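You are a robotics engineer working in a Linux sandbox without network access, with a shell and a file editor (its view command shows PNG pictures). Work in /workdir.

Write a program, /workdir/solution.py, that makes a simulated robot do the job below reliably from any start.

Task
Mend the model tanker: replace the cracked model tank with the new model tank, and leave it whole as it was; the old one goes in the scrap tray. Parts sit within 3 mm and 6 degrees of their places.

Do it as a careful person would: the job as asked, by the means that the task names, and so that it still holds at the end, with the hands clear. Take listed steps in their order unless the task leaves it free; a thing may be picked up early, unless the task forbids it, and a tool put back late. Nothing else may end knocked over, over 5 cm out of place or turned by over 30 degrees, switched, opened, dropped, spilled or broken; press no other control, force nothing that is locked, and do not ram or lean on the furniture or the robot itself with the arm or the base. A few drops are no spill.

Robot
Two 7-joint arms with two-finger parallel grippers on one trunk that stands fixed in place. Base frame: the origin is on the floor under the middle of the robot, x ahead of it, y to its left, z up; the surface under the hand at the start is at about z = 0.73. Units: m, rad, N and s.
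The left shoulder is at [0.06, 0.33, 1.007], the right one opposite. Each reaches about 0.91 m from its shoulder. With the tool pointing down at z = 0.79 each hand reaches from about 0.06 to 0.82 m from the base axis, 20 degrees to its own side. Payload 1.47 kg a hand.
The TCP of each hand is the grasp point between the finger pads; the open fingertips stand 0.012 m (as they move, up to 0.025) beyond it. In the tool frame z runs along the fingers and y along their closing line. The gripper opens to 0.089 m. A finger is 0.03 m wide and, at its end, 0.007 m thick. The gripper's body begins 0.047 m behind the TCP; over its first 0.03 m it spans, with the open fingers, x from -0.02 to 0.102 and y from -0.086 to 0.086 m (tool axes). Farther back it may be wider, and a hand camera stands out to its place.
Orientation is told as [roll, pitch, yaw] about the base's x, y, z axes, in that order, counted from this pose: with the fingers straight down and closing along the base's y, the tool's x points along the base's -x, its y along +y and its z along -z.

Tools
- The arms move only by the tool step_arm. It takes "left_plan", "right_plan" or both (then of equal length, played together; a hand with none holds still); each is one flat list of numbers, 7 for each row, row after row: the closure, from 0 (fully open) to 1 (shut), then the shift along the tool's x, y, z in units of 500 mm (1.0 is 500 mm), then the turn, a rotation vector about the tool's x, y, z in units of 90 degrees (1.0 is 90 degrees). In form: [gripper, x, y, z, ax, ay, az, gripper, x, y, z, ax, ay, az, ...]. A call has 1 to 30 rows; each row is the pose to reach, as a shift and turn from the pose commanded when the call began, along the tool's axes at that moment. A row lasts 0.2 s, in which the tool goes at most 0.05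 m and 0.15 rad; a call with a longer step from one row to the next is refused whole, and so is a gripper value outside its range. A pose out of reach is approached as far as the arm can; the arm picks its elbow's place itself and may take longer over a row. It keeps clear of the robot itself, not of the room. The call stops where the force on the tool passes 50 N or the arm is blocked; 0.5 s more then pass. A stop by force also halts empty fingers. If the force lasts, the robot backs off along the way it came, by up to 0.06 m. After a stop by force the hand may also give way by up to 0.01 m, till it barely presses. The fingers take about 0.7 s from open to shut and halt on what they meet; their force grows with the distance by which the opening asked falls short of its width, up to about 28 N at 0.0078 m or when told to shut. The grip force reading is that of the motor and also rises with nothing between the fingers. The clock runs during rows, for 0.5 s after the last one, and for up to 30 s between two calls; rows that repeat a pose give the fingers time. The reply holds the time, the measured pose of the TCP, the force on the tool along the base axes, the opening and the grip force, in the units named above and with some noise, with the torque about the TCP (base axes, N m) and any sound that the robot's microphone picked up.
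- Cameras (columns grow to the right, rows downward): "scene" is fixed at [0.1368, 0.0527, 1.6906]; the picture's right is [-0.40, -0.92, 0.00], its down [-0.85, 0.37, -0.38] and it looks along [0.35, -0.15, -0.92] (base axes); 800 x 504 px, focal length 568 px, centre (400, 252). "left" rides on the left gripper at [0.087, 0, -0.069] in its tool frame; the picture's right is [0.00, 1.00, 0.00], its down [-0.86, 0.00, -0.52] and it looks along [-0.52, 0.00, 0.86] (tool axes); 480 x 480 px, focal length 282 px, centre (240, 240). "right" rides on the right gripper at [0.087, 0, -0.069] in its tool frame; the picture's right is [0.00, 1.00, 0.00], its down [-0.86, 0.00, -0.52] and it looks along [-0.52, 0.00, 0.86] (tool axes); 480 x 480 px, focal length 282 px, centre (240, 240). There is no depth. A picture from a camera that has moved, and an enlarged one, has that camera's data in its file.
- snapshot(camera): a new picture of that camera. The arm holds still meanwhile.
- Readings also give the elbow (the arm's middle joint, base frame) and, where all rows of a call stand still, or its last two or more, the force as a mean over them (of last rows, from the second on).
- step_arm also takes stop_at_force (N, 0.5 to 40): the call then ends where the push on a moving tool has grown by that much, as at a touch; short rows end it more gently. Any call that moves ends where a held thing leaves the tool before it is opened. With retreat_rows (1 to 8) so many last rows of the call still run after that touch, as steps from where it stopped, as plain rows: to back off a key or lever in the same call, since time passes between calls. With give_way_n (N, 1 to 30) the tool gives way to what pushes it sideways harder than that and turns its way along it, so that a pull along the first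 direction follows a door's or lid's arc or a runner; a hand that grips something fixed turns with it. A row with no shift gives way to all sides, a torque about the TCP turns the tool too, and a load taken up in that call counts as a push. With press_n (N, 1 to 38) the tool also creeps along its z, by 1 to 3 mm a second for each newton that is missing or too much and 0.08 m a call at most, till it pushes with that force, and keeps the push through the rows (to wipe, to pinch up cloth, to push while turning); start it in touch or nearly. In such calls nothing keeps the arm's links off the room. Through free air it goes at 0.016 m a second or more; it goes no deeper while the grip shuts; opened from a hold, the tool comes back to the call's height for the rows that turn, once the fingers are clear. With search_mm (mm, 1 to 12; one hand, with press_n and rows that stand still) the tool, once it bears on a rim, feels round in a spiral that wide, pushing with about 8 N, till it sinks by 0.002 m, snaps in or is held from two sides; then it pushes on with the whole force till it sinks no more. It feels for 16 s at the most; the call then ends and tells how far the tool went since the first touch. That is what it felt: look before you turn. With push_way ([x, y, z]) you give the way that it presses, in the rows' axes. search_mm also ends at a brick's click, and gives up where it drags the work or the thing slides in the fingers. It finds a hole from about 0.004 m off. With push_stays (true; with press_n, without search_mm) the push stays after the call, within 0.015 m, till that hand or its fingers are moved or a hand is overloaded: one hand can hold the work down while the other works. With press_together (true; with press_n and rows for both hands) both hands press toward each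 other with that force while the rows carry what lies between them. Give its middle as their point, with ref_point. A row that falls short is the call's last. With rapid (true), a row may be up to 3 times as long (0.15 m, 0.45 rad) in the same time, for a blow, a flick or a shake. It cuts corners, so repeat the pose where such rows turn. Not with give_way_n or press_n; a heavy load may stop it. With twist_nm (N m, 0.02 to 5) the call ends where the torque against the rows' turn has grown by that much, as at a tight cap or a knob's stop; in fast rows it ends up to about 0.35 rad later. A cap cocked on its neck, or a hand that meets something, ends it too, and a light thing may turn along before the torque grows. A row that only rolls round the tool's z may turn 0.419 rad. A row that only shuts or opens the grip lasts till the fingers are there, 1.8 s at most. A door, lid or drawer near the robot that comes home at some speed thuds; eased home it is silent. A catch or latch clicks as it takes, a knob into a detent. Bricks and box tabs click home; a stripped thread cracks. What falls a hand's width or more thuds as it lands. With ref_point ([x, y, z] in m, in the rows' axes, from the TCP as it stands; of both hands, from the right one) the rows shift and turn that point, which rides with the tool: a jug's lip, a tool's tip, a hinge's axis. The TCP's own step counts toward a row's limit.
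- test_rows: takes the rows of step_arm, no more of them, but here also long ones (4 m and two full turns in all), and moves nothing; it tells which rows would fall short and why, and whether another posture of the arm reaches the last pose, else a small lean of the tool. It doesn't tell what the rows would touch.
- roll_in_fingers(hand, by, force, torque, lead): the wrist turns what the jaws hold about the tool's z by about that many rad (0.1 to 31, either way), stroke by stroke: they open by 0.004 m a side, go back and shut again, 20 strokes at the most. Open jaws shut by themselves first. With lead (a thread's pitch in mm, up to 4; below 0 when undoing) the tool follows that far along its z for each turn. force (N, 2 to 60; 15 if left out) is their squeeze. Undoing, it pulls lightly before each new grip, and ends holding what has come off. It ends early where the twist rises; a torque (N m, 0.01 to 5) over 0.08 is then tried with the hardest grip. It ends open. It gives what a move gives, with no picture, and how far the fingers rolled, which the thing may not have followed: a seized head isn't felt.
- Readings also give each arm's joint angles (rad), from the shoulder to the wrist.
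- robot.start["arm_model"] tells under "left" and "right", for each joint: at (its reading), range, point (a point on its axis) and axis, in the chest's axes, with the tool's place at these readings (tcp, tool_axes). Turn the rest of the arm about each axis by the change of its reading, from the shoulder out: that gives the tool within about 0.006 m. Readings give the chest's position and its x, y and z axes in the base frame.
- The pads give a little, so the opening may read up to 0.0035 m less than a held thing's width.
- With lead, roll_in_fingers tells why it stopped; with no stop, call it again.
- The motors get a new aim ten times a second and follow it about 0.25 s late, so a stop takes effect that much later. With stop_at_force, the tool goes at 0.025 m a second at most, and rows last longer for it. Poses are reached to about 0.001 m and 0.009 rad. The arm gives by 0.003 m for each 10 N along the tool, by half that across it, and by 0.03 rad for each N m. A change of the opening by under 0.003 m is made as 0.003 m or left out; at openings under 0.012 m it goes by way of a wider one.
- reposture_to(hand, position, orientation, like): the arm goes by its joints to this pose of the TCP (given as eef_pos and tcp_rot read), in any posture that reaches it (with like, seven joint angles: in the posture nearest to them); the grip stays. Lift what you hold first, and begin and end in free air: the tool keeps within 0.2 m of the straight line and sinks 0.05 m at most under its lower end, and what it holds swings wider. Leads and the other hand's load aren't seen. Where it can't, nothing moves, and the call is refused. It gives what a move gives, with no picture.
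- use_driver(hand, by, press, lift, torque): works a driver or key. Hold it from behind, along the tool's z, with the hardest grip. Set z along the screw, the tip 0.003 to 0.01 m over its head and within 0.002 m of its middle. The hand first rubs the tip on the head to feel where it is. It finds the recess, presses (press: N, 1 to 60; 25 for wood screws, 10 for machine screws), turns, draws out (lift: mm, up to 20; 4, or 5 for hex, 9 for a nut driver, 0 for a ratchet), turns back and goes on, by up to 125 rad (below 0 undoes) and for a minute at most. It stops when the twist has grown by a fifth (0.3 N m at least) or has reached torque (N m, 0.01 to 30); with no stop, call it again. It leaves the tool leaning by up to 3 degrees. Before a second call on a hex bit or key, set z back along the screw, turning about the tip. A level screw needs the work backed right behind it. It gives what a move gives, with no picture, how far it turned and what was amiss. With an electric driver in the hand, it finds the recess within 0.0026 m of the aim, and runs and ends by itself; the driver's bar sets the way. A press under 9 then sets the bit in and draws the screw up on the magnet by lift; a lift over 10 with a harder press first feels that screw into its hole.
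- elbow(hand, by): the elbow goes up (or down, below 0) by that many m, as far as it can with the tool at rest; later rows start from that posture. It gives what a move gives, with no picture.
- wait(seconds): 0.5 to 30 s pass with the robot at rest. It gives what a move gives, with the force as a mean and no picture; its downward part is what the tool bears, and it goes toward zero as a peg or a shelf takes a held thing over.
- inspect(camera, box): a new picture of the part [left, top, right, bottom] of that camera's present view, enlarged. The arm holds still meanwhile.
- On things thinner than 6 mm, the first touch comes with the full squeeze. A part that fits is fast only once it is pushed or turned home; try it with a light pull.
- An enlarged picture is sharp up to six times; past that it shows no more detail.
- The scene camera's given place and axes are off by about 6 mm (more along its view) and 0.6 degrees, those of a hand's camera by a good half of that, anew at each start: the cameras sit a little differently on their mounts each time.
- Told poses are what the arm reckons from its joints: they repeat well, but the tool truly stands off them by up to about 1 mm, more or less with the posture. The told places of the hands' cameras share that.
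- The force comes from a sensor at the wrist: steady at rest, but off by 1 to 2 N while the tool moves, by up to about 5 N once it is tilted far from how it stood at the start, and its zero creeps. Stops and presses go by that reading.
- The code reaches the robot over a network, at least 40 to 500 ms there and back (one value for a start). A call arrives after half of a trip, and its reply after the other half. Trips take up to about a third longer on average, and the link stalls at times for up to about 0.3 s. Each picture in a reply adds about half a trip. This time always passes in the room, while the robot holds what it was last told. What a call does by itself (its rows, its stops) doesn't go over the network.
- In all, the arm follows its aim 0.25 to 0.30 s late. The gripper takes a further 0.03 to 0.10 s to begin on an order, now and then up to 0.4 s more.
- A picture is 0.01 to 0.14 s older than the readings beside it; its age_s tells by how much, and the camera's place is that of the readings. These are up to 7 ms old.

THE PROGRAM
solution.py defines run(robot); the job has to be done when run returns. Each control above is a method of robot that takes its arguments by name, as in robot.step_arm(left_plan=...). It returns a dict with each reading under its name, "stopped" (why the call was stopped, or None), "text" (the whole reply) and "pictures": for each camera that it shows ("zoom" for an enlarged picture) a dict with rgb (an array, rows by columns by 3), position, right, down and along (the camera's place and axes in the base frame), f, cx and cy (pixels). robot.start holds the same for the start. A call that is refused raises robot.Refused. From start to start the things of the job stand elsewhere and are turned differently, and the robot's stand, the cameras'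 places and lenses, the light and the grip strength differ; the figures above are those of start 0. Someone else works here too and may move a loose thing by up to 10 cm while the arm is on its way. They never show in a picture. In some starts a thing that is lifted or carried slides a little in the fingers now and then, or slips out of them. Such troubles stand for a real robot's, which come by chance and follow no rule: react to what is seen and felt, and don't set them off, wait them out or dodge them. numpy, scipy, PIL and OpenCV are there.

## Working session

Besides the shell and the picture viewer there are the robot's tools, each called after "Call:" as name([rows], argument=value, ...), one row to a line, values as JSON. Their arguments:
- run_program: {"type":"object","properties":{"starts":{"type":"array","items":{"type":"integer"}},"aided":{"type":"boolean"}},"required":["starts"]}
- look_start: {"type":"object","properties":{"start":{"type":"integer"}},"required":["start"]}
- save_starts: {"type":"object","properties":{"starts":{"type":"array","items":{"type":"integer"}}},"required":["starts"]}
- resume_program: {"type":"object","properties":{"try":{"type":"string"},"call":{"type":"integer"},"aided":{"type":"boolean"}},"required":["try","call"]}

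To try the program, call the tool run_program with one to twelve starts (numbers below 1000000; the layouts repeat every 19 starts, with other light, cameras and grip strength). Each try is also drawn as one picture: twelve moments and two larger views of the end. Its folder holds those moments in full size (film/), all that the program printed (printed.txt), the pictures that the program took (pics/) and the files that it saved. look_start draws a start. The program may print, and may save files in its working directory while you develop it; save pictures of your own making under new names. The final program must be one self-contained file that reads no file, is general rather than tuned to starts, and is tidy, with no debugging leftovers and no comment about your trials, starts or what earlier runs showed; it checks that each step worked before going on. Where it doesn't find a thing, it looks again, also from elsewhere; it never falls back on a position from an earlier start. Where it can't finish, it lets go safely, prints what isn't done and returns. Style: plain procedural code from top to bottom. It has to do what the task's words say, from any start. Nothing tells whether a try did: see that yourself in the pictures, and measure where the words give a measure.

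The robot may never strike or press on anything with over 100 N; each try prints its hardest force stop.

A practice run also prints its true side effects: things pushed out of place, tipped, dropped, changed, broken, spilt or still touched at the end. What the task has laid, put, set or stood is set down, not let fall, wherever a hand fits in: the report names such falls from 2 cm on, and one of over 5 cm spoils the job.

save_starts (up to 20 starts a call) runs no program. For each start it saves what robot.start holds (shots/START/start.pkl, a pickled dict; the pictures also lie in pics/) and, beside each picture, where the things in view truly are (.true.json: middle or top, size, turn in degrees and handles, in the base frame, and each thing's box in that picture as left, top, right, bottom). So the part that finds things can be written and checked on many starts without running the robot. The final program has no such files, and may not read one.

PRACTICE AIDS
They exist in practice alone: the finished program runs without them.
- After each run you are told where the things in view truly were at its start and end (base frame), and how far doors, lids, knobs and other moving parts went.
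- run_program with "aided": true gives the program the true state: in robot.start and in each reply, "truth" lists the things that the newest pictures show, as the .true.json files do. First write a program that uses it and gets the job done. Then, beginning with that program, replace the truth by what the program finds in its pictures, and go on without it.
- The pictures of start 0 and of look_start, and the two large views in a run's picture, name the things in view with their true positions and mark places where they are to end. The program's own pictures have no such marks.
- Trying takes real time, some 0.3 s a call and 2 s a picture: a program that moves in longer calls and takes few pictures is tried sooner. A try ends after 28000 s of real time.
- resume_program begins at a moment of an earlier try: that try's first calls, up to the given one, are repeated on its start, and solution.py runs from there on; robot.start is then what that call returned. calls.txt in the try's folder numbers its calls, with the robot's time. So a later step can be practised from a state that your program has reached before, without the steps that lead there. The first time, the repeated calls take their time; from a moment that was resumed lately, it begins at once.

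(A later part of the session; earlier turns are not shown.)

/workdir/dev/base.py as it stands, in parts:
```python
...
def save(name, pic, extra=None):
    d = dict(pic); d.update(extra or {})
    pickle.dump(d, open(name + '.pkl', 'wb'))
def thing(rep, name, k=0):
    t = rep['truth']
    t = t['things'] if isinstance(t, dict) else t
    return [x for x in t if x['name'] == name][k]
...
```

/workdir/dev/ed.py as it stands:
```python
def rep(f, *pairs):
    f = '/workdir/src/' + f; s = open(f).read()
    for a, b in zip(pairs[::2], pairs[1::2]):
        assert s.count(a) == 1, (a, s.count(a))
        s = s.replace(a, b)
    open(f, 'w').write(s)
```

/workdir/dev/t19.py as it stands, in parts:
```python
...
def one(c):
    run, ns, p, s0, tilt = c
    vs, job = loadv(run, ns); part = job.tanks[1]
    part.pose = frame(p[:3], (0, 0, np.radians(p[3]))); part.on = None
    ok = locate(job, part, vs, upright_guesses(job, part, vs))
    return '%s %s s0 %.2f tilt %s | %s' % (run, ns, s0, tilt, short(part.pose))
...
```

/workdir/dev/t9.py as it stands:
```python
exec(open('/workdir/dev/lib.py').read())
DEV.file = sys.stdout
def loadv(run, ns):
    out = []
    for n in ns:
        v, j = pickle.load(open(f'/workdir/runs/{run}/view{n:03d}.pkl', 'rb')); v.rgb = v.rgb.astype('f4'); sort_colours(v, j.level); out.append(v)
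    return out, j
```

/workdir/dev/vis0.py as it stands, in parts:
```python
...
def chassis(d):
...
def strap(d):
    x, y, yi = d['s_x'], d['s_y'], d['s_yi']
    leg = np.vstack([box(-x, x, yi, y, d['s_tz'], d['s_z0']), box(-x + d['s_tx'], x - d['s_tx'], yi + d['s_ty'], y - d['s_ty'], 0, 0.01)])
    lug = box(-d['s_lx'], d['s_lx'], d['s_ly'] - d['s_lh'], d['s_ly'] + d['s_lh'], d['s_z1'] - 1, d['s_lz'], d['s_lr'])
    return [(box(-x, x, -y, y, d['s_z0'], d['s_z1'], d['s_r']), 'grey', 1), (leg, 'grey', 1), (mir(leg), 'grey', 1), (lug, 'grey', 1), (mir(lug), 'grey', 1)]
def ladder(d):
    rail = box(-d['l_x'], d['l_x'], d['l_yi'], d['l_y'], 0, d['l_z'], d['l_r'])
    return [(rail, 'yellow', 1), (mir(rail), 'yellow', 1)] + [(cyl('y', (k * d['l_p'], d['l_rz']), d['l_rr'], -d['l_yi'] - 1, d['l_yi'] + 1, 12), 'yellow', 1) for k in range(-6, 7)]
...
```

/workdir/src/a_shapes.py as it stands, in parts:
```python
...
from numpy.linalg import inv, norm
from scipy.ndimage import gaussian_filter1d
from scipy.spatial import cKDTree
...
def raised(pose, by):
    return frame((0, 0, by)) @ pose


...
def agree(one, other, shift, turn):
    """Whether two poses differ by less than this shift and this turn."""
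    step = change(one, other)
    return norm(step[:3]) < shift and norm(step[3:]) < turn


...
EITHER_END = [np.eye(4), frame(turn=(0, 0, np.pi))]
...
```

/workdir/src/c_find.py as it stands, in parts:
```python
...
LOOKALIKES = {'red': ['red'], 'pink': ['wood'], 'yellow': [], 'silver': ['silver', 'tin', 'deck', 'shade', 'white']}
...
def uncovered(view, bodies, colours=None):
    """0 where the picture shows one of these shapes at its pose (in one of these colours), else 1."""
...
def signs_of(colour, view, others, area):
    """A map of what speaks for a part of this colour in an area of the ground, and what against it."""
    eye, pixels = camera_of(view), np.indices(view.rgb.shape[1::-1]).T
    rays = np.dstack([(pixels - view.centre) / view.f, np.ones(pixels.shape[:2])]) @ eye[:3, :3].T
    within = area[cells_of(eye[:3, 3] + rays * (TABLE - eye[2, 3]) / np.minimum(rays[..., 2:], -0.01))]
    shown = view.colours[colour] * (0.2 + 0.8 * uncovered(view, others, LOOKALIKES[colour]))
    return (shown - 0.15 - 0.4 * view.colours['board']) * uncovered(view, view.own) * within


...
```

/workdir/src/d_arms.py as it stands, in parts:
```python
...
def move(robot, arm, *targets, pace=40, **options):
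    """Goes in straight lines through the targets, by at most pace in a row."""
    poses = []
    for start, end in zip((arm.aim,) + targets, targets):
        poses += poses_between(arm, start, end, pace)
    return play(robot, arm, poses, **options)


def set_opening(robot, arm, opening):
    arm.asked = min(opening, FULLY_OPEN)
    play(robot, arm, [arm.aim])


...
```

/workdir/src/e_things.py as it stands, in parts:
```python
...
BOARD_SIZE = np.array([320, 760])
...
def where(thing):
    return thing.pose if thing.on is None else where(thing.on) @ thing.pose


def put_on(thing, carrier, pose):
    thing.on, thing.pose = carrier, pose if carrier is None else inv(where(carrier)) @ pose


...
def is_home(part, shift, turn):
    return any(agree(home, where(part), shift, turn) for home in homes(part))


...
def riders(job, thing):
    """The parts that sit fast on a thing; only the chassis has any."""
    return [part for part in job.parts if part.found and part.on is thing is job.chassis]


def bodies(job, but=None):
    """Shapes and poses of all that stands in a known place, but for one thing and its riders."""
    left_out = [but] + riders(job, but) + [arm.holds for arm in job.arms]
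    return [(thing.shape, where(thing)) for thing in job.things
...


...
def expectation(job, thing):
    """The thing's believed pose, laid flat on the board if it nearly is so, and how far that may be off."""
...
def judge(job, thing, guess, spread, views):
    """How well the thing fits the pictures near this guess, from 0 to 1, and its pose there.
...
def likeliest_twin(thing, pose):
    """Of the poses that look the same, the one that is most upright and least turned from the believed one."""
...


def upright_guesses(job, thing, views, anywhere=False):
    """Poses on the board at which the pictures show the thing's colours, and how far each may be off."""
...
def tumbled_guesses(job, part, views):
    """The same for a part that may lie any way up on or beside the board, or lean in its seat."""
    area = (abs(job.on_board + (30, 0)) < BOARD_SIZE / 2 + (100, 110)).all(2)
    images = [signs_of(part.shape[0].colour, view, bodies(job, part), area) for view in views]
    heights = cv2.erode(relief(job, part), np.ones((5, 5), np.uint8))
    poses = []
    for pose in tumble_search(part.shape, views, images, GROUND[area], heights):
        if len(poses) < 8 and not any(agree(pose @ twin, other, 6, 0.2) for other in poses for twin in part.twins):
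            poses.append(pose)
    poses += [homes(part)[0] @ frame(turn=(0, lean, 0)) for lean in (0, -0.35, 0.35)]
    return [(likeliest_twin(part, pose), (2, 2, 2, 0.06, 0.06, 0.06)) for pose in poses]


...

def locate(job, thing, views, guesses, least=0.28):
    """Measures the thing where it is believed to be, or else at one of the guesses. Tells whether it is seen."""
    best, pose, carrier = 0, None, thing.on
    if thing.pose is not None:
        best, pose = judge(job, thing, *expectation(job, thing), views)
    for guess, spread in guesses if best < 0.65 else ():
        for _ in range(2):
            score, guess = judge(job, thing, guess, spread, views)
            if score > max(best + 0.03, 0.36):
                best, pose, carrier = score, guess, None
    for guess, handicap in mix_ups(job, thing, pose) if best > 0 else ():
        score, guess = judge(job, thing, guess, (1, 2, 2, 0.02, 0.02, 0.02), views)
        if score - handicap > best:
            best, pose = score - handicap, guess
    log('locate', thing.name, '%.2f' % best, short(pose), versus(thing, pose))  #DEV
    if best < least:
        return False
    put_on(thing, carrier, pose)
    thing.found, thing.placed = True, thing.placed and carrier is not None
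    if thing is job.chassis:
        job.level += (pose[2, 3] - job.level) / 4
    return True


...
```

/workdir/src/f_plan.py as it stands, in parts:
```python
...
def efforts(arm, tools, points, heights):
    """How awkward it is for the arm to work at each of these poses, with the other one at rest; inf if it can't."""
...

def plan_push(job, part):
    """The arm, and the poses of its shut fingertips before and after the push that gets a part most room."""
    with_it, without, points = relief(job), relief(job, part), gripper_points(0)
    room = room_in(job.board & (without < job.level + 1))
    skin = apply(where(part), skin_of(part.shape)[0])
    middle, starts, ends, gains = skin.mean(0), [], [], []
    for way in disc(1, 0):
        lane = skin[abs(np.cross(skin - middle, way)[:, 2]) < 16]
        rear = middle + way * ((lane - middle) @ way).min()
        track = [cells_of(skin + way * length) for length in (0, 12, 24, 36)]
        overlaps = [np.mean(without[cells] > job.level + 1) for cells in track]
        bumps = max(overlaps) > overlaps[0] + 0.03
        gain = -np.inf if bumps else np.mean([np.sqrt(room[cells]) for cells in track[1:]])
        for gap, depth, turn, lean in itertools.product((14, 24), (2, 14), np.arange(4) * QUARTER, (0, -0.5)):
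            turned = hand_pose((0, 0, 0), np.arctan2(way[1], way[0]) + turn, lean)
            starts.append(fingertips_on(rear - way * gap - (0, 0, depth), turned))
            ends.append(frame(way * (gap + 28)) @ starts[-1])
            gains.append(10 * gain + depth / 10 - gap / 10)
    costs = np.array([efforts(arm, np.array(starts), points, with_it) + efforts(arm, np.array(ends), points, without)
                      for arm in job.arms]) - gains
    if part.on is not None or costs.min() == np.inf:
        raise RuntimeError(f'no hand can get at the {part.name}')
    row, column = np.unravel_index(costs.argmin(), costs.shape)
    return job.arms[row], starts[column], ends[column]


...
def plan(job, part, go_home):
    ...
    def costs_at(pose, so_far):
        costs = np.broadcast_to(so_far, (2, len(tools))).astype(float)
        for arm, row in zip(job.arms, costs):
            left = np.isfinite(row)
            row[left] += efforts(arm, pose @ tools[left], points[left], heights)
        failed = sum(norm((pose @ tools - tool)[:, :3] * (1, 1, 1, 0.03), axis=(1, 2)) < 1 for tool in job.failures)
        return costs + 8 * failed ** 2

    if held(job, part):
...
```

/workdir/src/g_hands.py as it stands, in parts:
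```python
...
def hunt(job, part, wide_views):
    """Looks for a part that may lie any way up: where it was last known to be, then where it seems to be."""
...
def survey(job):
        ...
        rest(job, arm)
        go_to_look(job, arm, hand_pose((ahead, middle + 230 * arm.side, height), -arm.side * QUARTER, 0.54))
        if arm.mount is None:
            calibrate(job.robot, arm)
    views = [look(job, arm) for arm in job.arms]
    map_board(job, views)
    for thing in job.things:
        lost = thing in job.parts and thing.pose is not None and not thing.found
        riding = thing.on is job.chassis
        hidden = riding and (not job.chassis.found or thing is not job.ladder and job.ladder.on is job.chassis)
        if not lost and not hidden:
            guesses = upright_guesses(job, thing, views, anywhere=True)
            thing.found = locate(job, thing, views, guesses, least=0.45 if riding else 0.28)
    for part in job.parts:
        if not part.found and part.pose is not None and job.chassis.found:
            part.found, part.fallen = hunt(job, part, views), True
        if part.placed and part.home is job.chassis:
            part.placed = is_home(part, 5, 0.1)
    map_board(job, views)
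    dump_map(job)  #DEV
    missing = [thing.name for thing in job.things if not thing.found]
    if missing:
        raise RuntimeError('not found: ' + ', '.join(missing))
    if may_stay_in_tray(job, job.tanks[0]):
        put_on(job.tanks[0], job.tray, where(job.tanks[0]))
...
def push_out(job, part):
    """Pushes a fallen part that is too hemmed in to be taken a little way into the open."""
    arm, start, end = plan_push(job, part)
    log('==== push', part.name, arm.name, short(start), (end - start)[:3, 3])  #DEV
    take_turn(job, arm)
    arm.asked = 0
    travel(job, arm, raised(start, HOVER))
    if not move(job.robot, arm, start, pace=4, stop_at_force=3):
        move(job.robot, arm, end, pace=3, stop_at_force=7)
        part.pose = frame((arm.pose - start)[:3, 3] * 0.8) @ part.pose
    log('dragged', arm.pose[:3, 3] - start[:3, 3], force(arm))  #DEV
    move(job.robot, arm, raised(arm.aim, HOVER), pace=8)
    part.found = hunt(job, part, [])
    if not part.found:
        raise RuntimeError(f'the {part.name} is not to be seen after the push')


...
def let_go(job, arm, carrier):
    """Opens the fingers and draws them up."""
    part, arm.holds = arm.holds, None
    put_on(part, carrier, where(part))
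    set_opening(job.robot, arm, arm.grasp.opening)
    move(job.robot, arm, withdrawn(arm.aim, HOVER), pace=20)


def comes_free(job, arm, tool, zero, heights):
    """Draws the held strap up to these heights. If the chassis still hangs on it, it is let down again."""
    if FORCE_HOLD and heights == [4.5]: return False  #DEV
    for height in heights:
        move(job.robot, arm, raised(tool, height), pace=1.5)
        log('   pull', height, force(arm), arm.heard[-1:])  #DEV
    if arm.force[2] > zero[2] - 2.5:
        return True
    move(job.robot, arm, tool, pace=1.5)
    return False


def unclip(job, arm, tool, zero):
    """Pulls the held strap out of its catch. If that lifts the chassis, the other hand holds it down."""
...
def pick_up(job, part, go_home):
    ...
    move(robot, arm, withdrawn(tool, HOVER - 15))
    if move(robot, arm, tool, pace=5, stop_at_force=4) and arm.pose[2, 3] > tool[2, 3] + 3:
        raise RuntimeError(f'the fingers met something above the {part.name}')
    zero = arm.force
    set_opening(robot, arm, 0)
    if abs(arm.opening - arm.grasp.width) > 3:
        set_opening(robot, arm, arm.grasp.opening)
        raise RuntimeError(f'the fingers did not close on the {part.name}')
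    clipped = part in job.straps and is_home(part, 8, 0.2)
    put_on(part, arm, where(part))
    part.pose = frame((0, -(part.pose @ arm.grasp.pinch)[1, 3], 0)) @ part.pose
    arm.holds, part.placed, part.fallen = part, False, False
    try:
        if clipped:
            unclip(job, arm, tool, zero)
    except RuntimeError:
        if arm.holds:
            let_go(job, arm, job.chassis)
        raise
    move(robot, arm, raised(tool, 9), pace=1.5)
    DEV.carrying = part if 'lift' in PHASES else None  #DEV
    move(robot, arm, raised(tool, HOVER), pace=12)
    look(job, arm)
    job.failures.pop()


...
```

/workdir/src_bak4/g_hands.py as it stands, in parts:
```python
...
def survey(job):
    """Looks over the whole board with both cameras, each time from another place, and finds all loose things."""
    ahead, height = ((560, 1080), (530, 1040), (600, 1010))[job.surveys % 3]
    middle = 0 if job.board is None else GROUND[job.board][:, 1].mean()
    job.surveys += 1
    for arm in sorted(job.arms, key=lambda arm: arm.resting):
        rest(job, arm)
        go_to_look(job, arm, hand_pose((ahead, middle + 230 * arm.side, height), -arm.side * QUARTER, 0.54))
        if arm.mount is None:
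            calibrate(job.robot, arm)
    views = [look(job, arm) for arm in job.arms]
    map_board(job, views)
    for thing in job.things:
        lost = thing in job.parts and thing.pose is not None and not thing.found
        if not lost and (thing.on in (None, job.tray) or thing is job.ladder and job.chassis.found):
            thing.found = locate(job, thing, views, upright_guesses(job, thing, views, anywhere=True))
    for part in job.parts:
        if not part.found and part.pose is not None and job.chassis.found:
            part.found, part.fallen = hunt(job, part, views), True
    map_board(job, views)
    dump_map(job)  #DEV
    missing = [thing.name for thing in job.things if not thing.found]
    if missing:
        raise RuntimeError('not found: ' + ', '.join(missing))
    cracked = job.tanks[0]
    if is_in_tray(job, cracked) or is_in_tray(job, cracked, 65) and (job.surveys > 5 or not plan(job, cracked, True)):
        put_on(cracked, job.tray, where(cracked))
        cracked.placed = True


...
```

View /workdir/runs/037_start59/film.png

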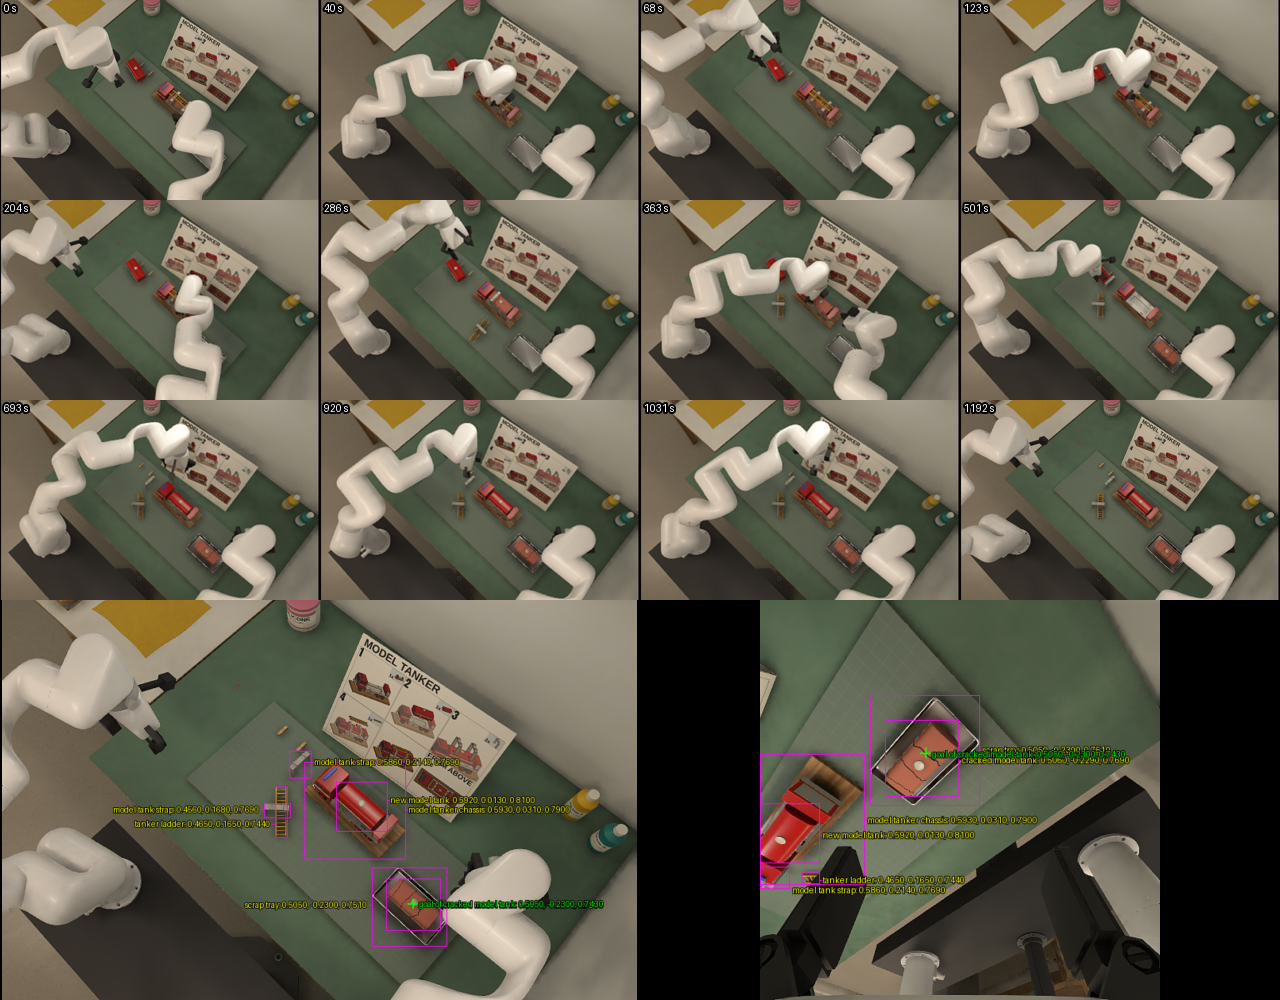

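```bash
cd /workdir; awk '$1>620 && $1<700' runs/037_start59/log.txt | grep -E 'view|merits|locate front|judge front' | cut -c1-130 | head -24; cat > dev/t21.py <<'E'
exec(open('/workdir/dev/t9.py').read())
run, k, ns = sys.argv[1], int(sys.argv[2]), list(map(int, sys.argv[3:]))
vs, job = loadv(run, ns); part = job.parts[k]
area = (abs(job.on_board + (30, 0)) < BOARD_SIZE / 2 + (100, 110)).all(2)
ims = [signs_of(part.shape[0].colour, v, bodies(job, part), area) for v in vs]
top = np.hstack([v.rgb.astype('u1') for v in vs]); bot = np.hstack([np.dstack([np.clip(i, 0, 1) * 255, np.clip(i, 0, 1) * 255, np.clip(-i, 0, 1) * 255]).astype('u1') for i in ims])
Image.fromarray(np.vstack([top, bot])).save('/workdir/v/a.png')
E
```

```text
 648.5 view 65 c281
 648.5 view 66 c282
 661.1 view 67 c285
 664.3 view 68 c287
 667.7 view 69 c289
 671.0 view 70 c291
 671.0    merits [0.89 0.88 0.87 0.86 0.86 0.86 0.85 0.84 0.84 0.84]
 671.0    judge front strap 0.23 0.09 at [587.1 213.1 799.5 -91.3   0.7] moved [2.42 1.14 0.64 0.12 0.71 1.08]
 671.0    judge front strap 0.27 0.68 at [ 713.   129.9  791.7 -174.   160.5] moved [-1.25 -0.18  1.94 -0.15  0.81 -1.26]
 671.0    judge front strap 0.35 0.68 at [ 713.2  130.5  790.4 -174.   161.2] moved [ 0.04  0.19  1.44  0.97 -0.19  0.  ]
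 671.0    judge front strap 0.28 0.64 at [ 706.1  133.   791.1 -176.4  154.3] moved [ 0.97 -0.53  0.92 -2.14 -1.8   1.06]
 671.0    judge front strap 0.26 0.63 at [ 706.3  132.8  790.5 -176.4  153.5] moved [ 0.01 -0.47  0.58 -0.91 -0.16 -0.06]
 671.0    judge front strap 0.25 0.44 at [ 704.2  122.9  794.4 -175.9  160.8] moved [ 3.97 -0.08  0.24 -1.4   2.64  1.37]
 671.0    judge front strap 0.26 0.62 at [ 705.9  123.7  794.4 -177.2  156.7] moved [-1.64  0.53  0.58 -1.61 -4.24  0.07]
 671.0    judge front strap 0.26 0.62 at [ 716.1  127.3  794.5 -179.4  171.7] moved [ 0.64  0.35 -0.13 -1.05  2.07 -0.95]
 671.0    judge front strap 0.28 0.69 at [ 715.9  127.6  794.9 -179.4  168.2] moved [ 0.12  0.32 -0.33 -1.02 -4.5  -0.55]
 671.0    judge front strap 0.35 0.68 at [ 702.   150.5  788.9 -175.1  151. ] moved [-1.44 -0.52  0.31  0.03 -5.21  0.24]
 671.0    judge front strap 0.37 0.68 at [ 702.1  150.4  788.8 -175.1  151. ] moved [-0.   -0.19  0.09 -0.31 -0.02 -0.03]
 671.0    judge front strap 0.31 0.60 at [ 700.6  127.9  788.1 -176.4  156.2] moved [ 0.36 -0.21  1.85 -0.15  1.23 -1.6 ]
 671.0    judge front strap 0.33 0.61 at [ 701.1  127.   787.5 -176.4  156.4] moved [-0.13 -0.97  0.67  1.78  0.15 -0.06]
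 671.0    judge front strap 0.29 0.65 at [ 716.7  139.8  792.7 -178.6  175.4] moved [-0.09  0.24  1.57 -0.48  1.14 -0.77]
 671.0    judge front strap 0.31 0.66 at [ 717.1  139.8  791.7 -178.4  175.4] moved [-0.37  0.04  1.04 -0.43  0.05 -0.15]
 671.0    judge front strap 0.34 0.66 at [ 713.4  145.6  793.6 -175.1  164.1] moved [-2.6   0.25 -0.83  1.06 -4.3  -2.83]
 671.0    judge front strap 0.35 0.65 at [ 713.9  145.5  793.5 -175.1  164.7] moved [-0.47 -0.13  0.22  1.09  0.4   0.01]
```

```bash
cd /workdir; python dev/t21.py 037_start59 2 67 68 69 70
```

```text
(no output)
```

View /workdir/v/a.png

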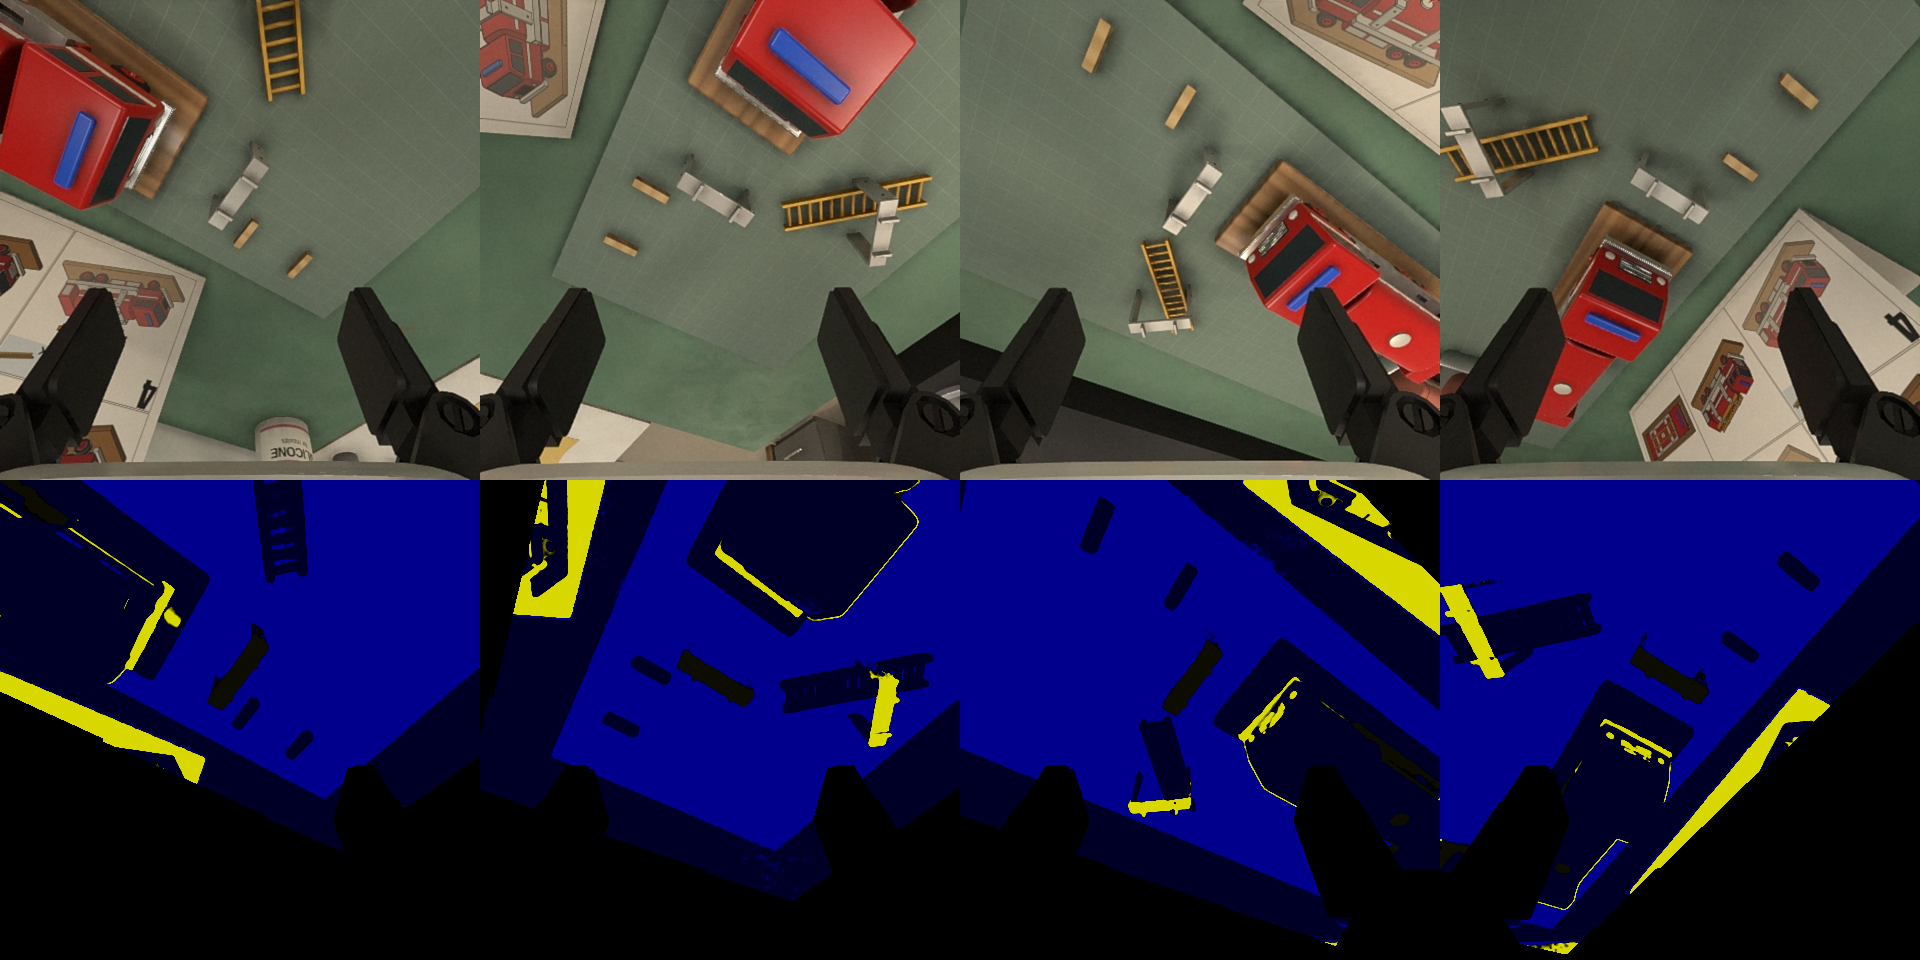

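```bash
cd /workdir; cat dev/t13.py; echo ------; cat dev/t19.py; python - <<'E'
exec(open('dev/ed.py').read())
rep('a_shapes.py', "from scipy.ndimage import gaussian_filter1d", "from scipy.ndimage import binary_fill_holes, binary_propagation, gaussian_filter1d")
rep('c_find.py', '''    """A map of what speaks for a part of this colour in an area of the ground, and what against it."""
''', '''    """A map of what speaks for a part of this colour in an area of the ground, and what against it.

    Silvery patches that reach into the area from outside are the leaflet's paper.
    """
''', """    shown = view.colours[colour] * (0.2 + 0.8 * uncovered(view, others, LOOKALIKES[colour]))
    return (shown - 0.15 - 0.4 * view.colours['board']) * uncovered(view, view.own) * within
""", """    silvery = view.colours['silver'] > 0.3
    paper = binary_fill_holes(binary_propagation(silvery & ~within, mask=silvery))
    shown = view.colours[colour] * (0.2 + 0.8 * uncovered(view, others, LOOKALIKES[colour])) * ~paper
    return (shown - 0.15 - 0.4 * view.colours['board']) * uncovered(view, view.own) * within
""")
rep('e_things.py', '''def locate(job, thing, views, guesses, least=0.28):
    """Measures the thing where it is believed to be, or else at one of the guesses. Tells whether it is seen."""
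    best, pose, carrier = 0, None, thing.on
    if thing.pose is not None:
        best, pose = judge(job, thing, *expectation(job, thing), views)
    for guess, spread in guesses if best < 0.65 else ():
        for _ in range(2):
            score, guess = judge(job, thing, guess, spread, views)
            if score > max(best + 0.03, 0.36):
''', '''def is_other_strap(job, thing, pose):
    """Whether a strap that seems to be at this pose is the other one."""
    others = [strap for strap in job.straps if thing in job.straps and strap is not thing and strap.found]
    return any(agree(where(other) @ end, pose, 12, 0.4) for other in others for end in EITHER_END)


def locate(job, thing, views, guesses, least=0.28):
    """Measures the thing where it is believed to be, or else at one of the guesses. Tells whether it is seen."""
    best, pose, carrier = 0, None, thing.on
    if thing.pose is not None:
        best, pose = judge(job, thing, *expectation(job, thing), views)
    if best > 0.42:
        guesses = (each for each in guesses if norm((each[0] - where(thing))[:3, 3]) < 40)
    for guess, spread in guesses if best < 0.65 else ():
        for _ in range(2):
            score, guess = judge(job, thing, guess, spread, views)
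            if score > max(best + 0.03, 0.36) and not is_other_strap(job, thing, guess):
''', '''    return [(likeliest_twin(part, pose), (2, 2, 2, 0.06, 0.06, 0.06)) for pose in poses]
''', '''    guesses = [(likeliest_twin(part, pose), (2, 2, 2, 0.06, 0.06, 0.06)) for pose in poses]
    return guesses + list(upright_guesses(job, part, views))
''')
rep('g_hands.py', """        riding = thing.on is job.chassis
        hidden = riding and (not job.chassis.found or thing is not job.ladder and job.ladder.on is job.chassis)
        if not lost and not hidden:
            guesses = upright_guesses(job, thing, views, anywhere=True)
            thing.found = locate(job, thing, views, guesses, least=0.45 if riding else 0.28)
    for part in job.parts:
        if not part.found and part.pose is not None and job.chassis.found:
            part.found, part.fallen = hunt(job, part, views), True
""", """        if not lost and (thing.on in (None, job.tray) or thing is job.ladder and job.chassis.found):
            thing.found = locate(job, thing, views, upright_guesses(job, thing, views, anywhere=True))
    if all(thing.found and not thing.fallen for thing in job.things) and job.ladder.on is not job.chassis:
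        for part in riders(job, job.chassis):
            part.found = locate(job, part, views, [], least=0.45)
    for part in job.parts:
        if not part.found and part.pose is not None and job.chassis.found:
            part.found = hunt(job, part, views)
            part.fallen = part.on is None
""", '''    """Opens the fingers and draws them up."""
    part, arm.holds = arm.holds, None
    put_on(part, carrier, where(part))
    set_opening(job.robot, arm, arm.grasp.opening)
''', '''    """Opens the fingers and draws them up. In the tray they open only a little, or they could wedge in it."""
    part, arm.holds = arm.holds, None
    put_on(part, carrier, where(part))
    set_opening(job.robot, arm, arm.grasp.width + 6 if carrier is job.tray else arm.grasp.opening)
''', """    if not move(job.robot, arm, start, pace=4, stop_at_force=3):
        move(job.robot, arm, end, pace=3, stop_at_force=7)
""", """    if move(job.robot, arm, start, pace=4, stop_at_force=3):
        job.failures.append(start)
    else:
        move(job.robot, arm, end, pace=3, stop_at_force=7)
""", """        if clipped:
            unclip(job, arm, tool, zero)
    except RuntimeError:
        if arm.holds:
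            let_go(job, arm, job.chassis)
        raise
    move(robot, arm, raised(tool, 9), pace=1.5)
""", """        if clipped:
            unclip(job, arm, tool, zero)
        elif not comes_free(job, arm, tool, zero, [9]):
            raise RuntimeError(f'something hangs on the {part.name}')
    except RuntimeError:
        if arm.holds:
            let_go(job, arm, carrier)
        raise
""", """    clipped = part in job.straps and is_home(part, 8, 0.2)
    put_on(part, arm, where(part))
""", """    clipped, carrier = part in job.straps and is_home(part, 8, 0.2), part.on
    put_on(part, arm, where(part))
""", '''    """Draws the held strap up to these heights. If the chassis still hangs on it, it is let down again."""''',
'''    """Draws the held part up to these heights. If something heavy hangs on it, it is let down again."""''')
rep('f_plan.py', '''def plan_push(job, part):
''', '''def distrust(job, tools):
    """The cost of these poses of the tool for lying near ones at which a step has failed."""
    failed = sum(norm((tools - tool)[:, :3] * (1, 1, 1, 0.03), axis=(1, 2)) < 1 for tool in job.failures)
    return 8 * failed ** 2


def plan_push(job, part):
''', """    costs = np.array([efforts(arm, np.array(starts), points, with_it) + efforts(arm, np.array(ends), points, without)
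                      for arm in job.arms]) - gains
""", """    starts, ends = np.array(starts), np.array(ends)
    costs = np.array([efforts(arm, starts, points, with_it) + efforts(arm, ends, points, without) for arm in job.arms])
    costs += distrust(job, starts) - np.array(gains)
""", """        failed = sum(norm((pose @ tools - tool)[:, :3] * (1, 1, 1, 0.03), axis=(1, 2)) < 1 for tool in job.failures)
        return costs + 8 * failed ** 2
""", """        return costs + distrust(job, pose @ tools)
""")
E
python dev/build.py; python dev/t21.py 037_start59 2 67 68 69 70
```

```text
exec(open('/workdir/dev/t10.py').read())
from multiprocessing import Pool
import os
cv2.setNumThreads(1)
cases = all_cases()
def one(i):
    c = cases[i]; vs, job, part = open_case(c); f = f'/tmp/found{i}.pkl'
    if not os.path.exists(f):
        ok = locate(job, part, vs[6:] + vs[:2], tumbled_guesses(job, part, vs[6:] + vs[:2])); pickle.dump((ok, part.pose), open(f, 'wb'))
    ok, part.pose = pickle.load(open(f, 'rb')); part.found = ok; job.failures = []
    out = '%2d %-6s t%3d err %.0f |' % (i, part.name[:6], c['truth'][4], err(part, part.pose, c['truth'])[0])
    if not ok: return out + ' not found'
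    map_board(job, vs[:2])
    for _ in range(4):
        ch = plan(job, part, False)
        if ch is None:
            arm, tool, end = plan_push(job, part); shift = (end - tool)[:3, 3] * .6; out += f' drag {arm.name[0]} {shift.round()} {short(tool)}'; part.pose = frame(shift) @ part.pose; continue
        arm, grasp, goal, carrier = ch
        out += f' {arm.name[0]} w{grasp.width:.0f} c{grasp.cost:.0f} tilt %.0f>%.0f to %.0f;' % (*[np.degrees(np.arccos(min(1, -(p @ grasp.tool)[2, 2]))) for p in (where(part), goal)], short(goal)[4])
        put_on(part, None, goal)
        if goal[2, 2] > .99: break
    return out
if sys.argv[0].endswith('t13.py'):
  with Pool(2) as p:
    for o in p.imap(one, [int(a) for a in sys.argv[1:]] or range(len(cases))): print(o, flush=True)
------
exec(open('/workdir/dev/t18.py').read().split('def one')[0])
def one(c):
    run, ns, p, s0, tilt = c
    vs, job = loadv(run, ns); part = job.tanks[1]
    part.pose = frame(p[:3], (0, 0, np.radians(p[3]))); part.on = None
    ok = locate(job, part, vs, upright_guesses(job, part, vs))
    return '%s %s s0 %.2f tilt %s | %s' % (run, ns, s0, tilt, short(part.pose))
cs = cases('031_start38')[:24] + [c for k in range(20, 32) for c in cases('026_start%d' % k)]
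with Pool(2) as p:
    for o in p.imap(one, cs): print(o)
1760 lines
```

```bash
cd /workdir; ls; wc -l src/*; ls dev; cat dev/build.py
```

```text
dev
pics
runs
shots
solution.py
src
src_bak1
src_bak2
src_bak3
src_bak4
start0
v
  212 src/a_shapes.py
  114 src/b_vision.py
  216 src/c_find.py
  193 src/d_arms.py
  309 src/e_things.py
  193 src/f_plan.py
  408 src/g_hands.py
   67 src/h_run.py
   48 src/z_dev.py
 1760 total
ba.npy
ba.py
ba1.npy
base.py
build.py
col.py
ed.py
fing.py
geo.py
lib.py
mont.py
montp.py
o_collect.py
o_drag.py
o_drop.py
o_hold.py
o_lift.py
o_lower.py
o_tank.py
rect.py
show.py
show2.py
sum.sh
t0.py
t1.py
t10.py
t11.py
t12.py
t13.py
t14.py
t15.py
t16.py
t17.py
t18.py
t19.py
t2.py
t20.py
t21.py
t3.py
t4.py
t5.py
t6.py
t7.py
t8.py
t9.py
vis0.py
x1.py
x2.py
x3.py
x4.py
x5.py
import glob, sys
src = ''.join(open(f).read() for f in sorted(glob.glob('/workdir/src/[a-z]_*.py')))
if 'final' in sys.argv:
    src = '\n'.join(l for l in src.split('\n') if not l.endswith('#DEV')).rstrip() + '\n'
for f in sys.argv[1:]:
    if f.endswith('.py'): src += '\n' + open(f).read()
open('/workdir/solution.py', 'w').write(src); compile(src, 's', 'exec'); print(src.count('\n'), 'lines')
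```

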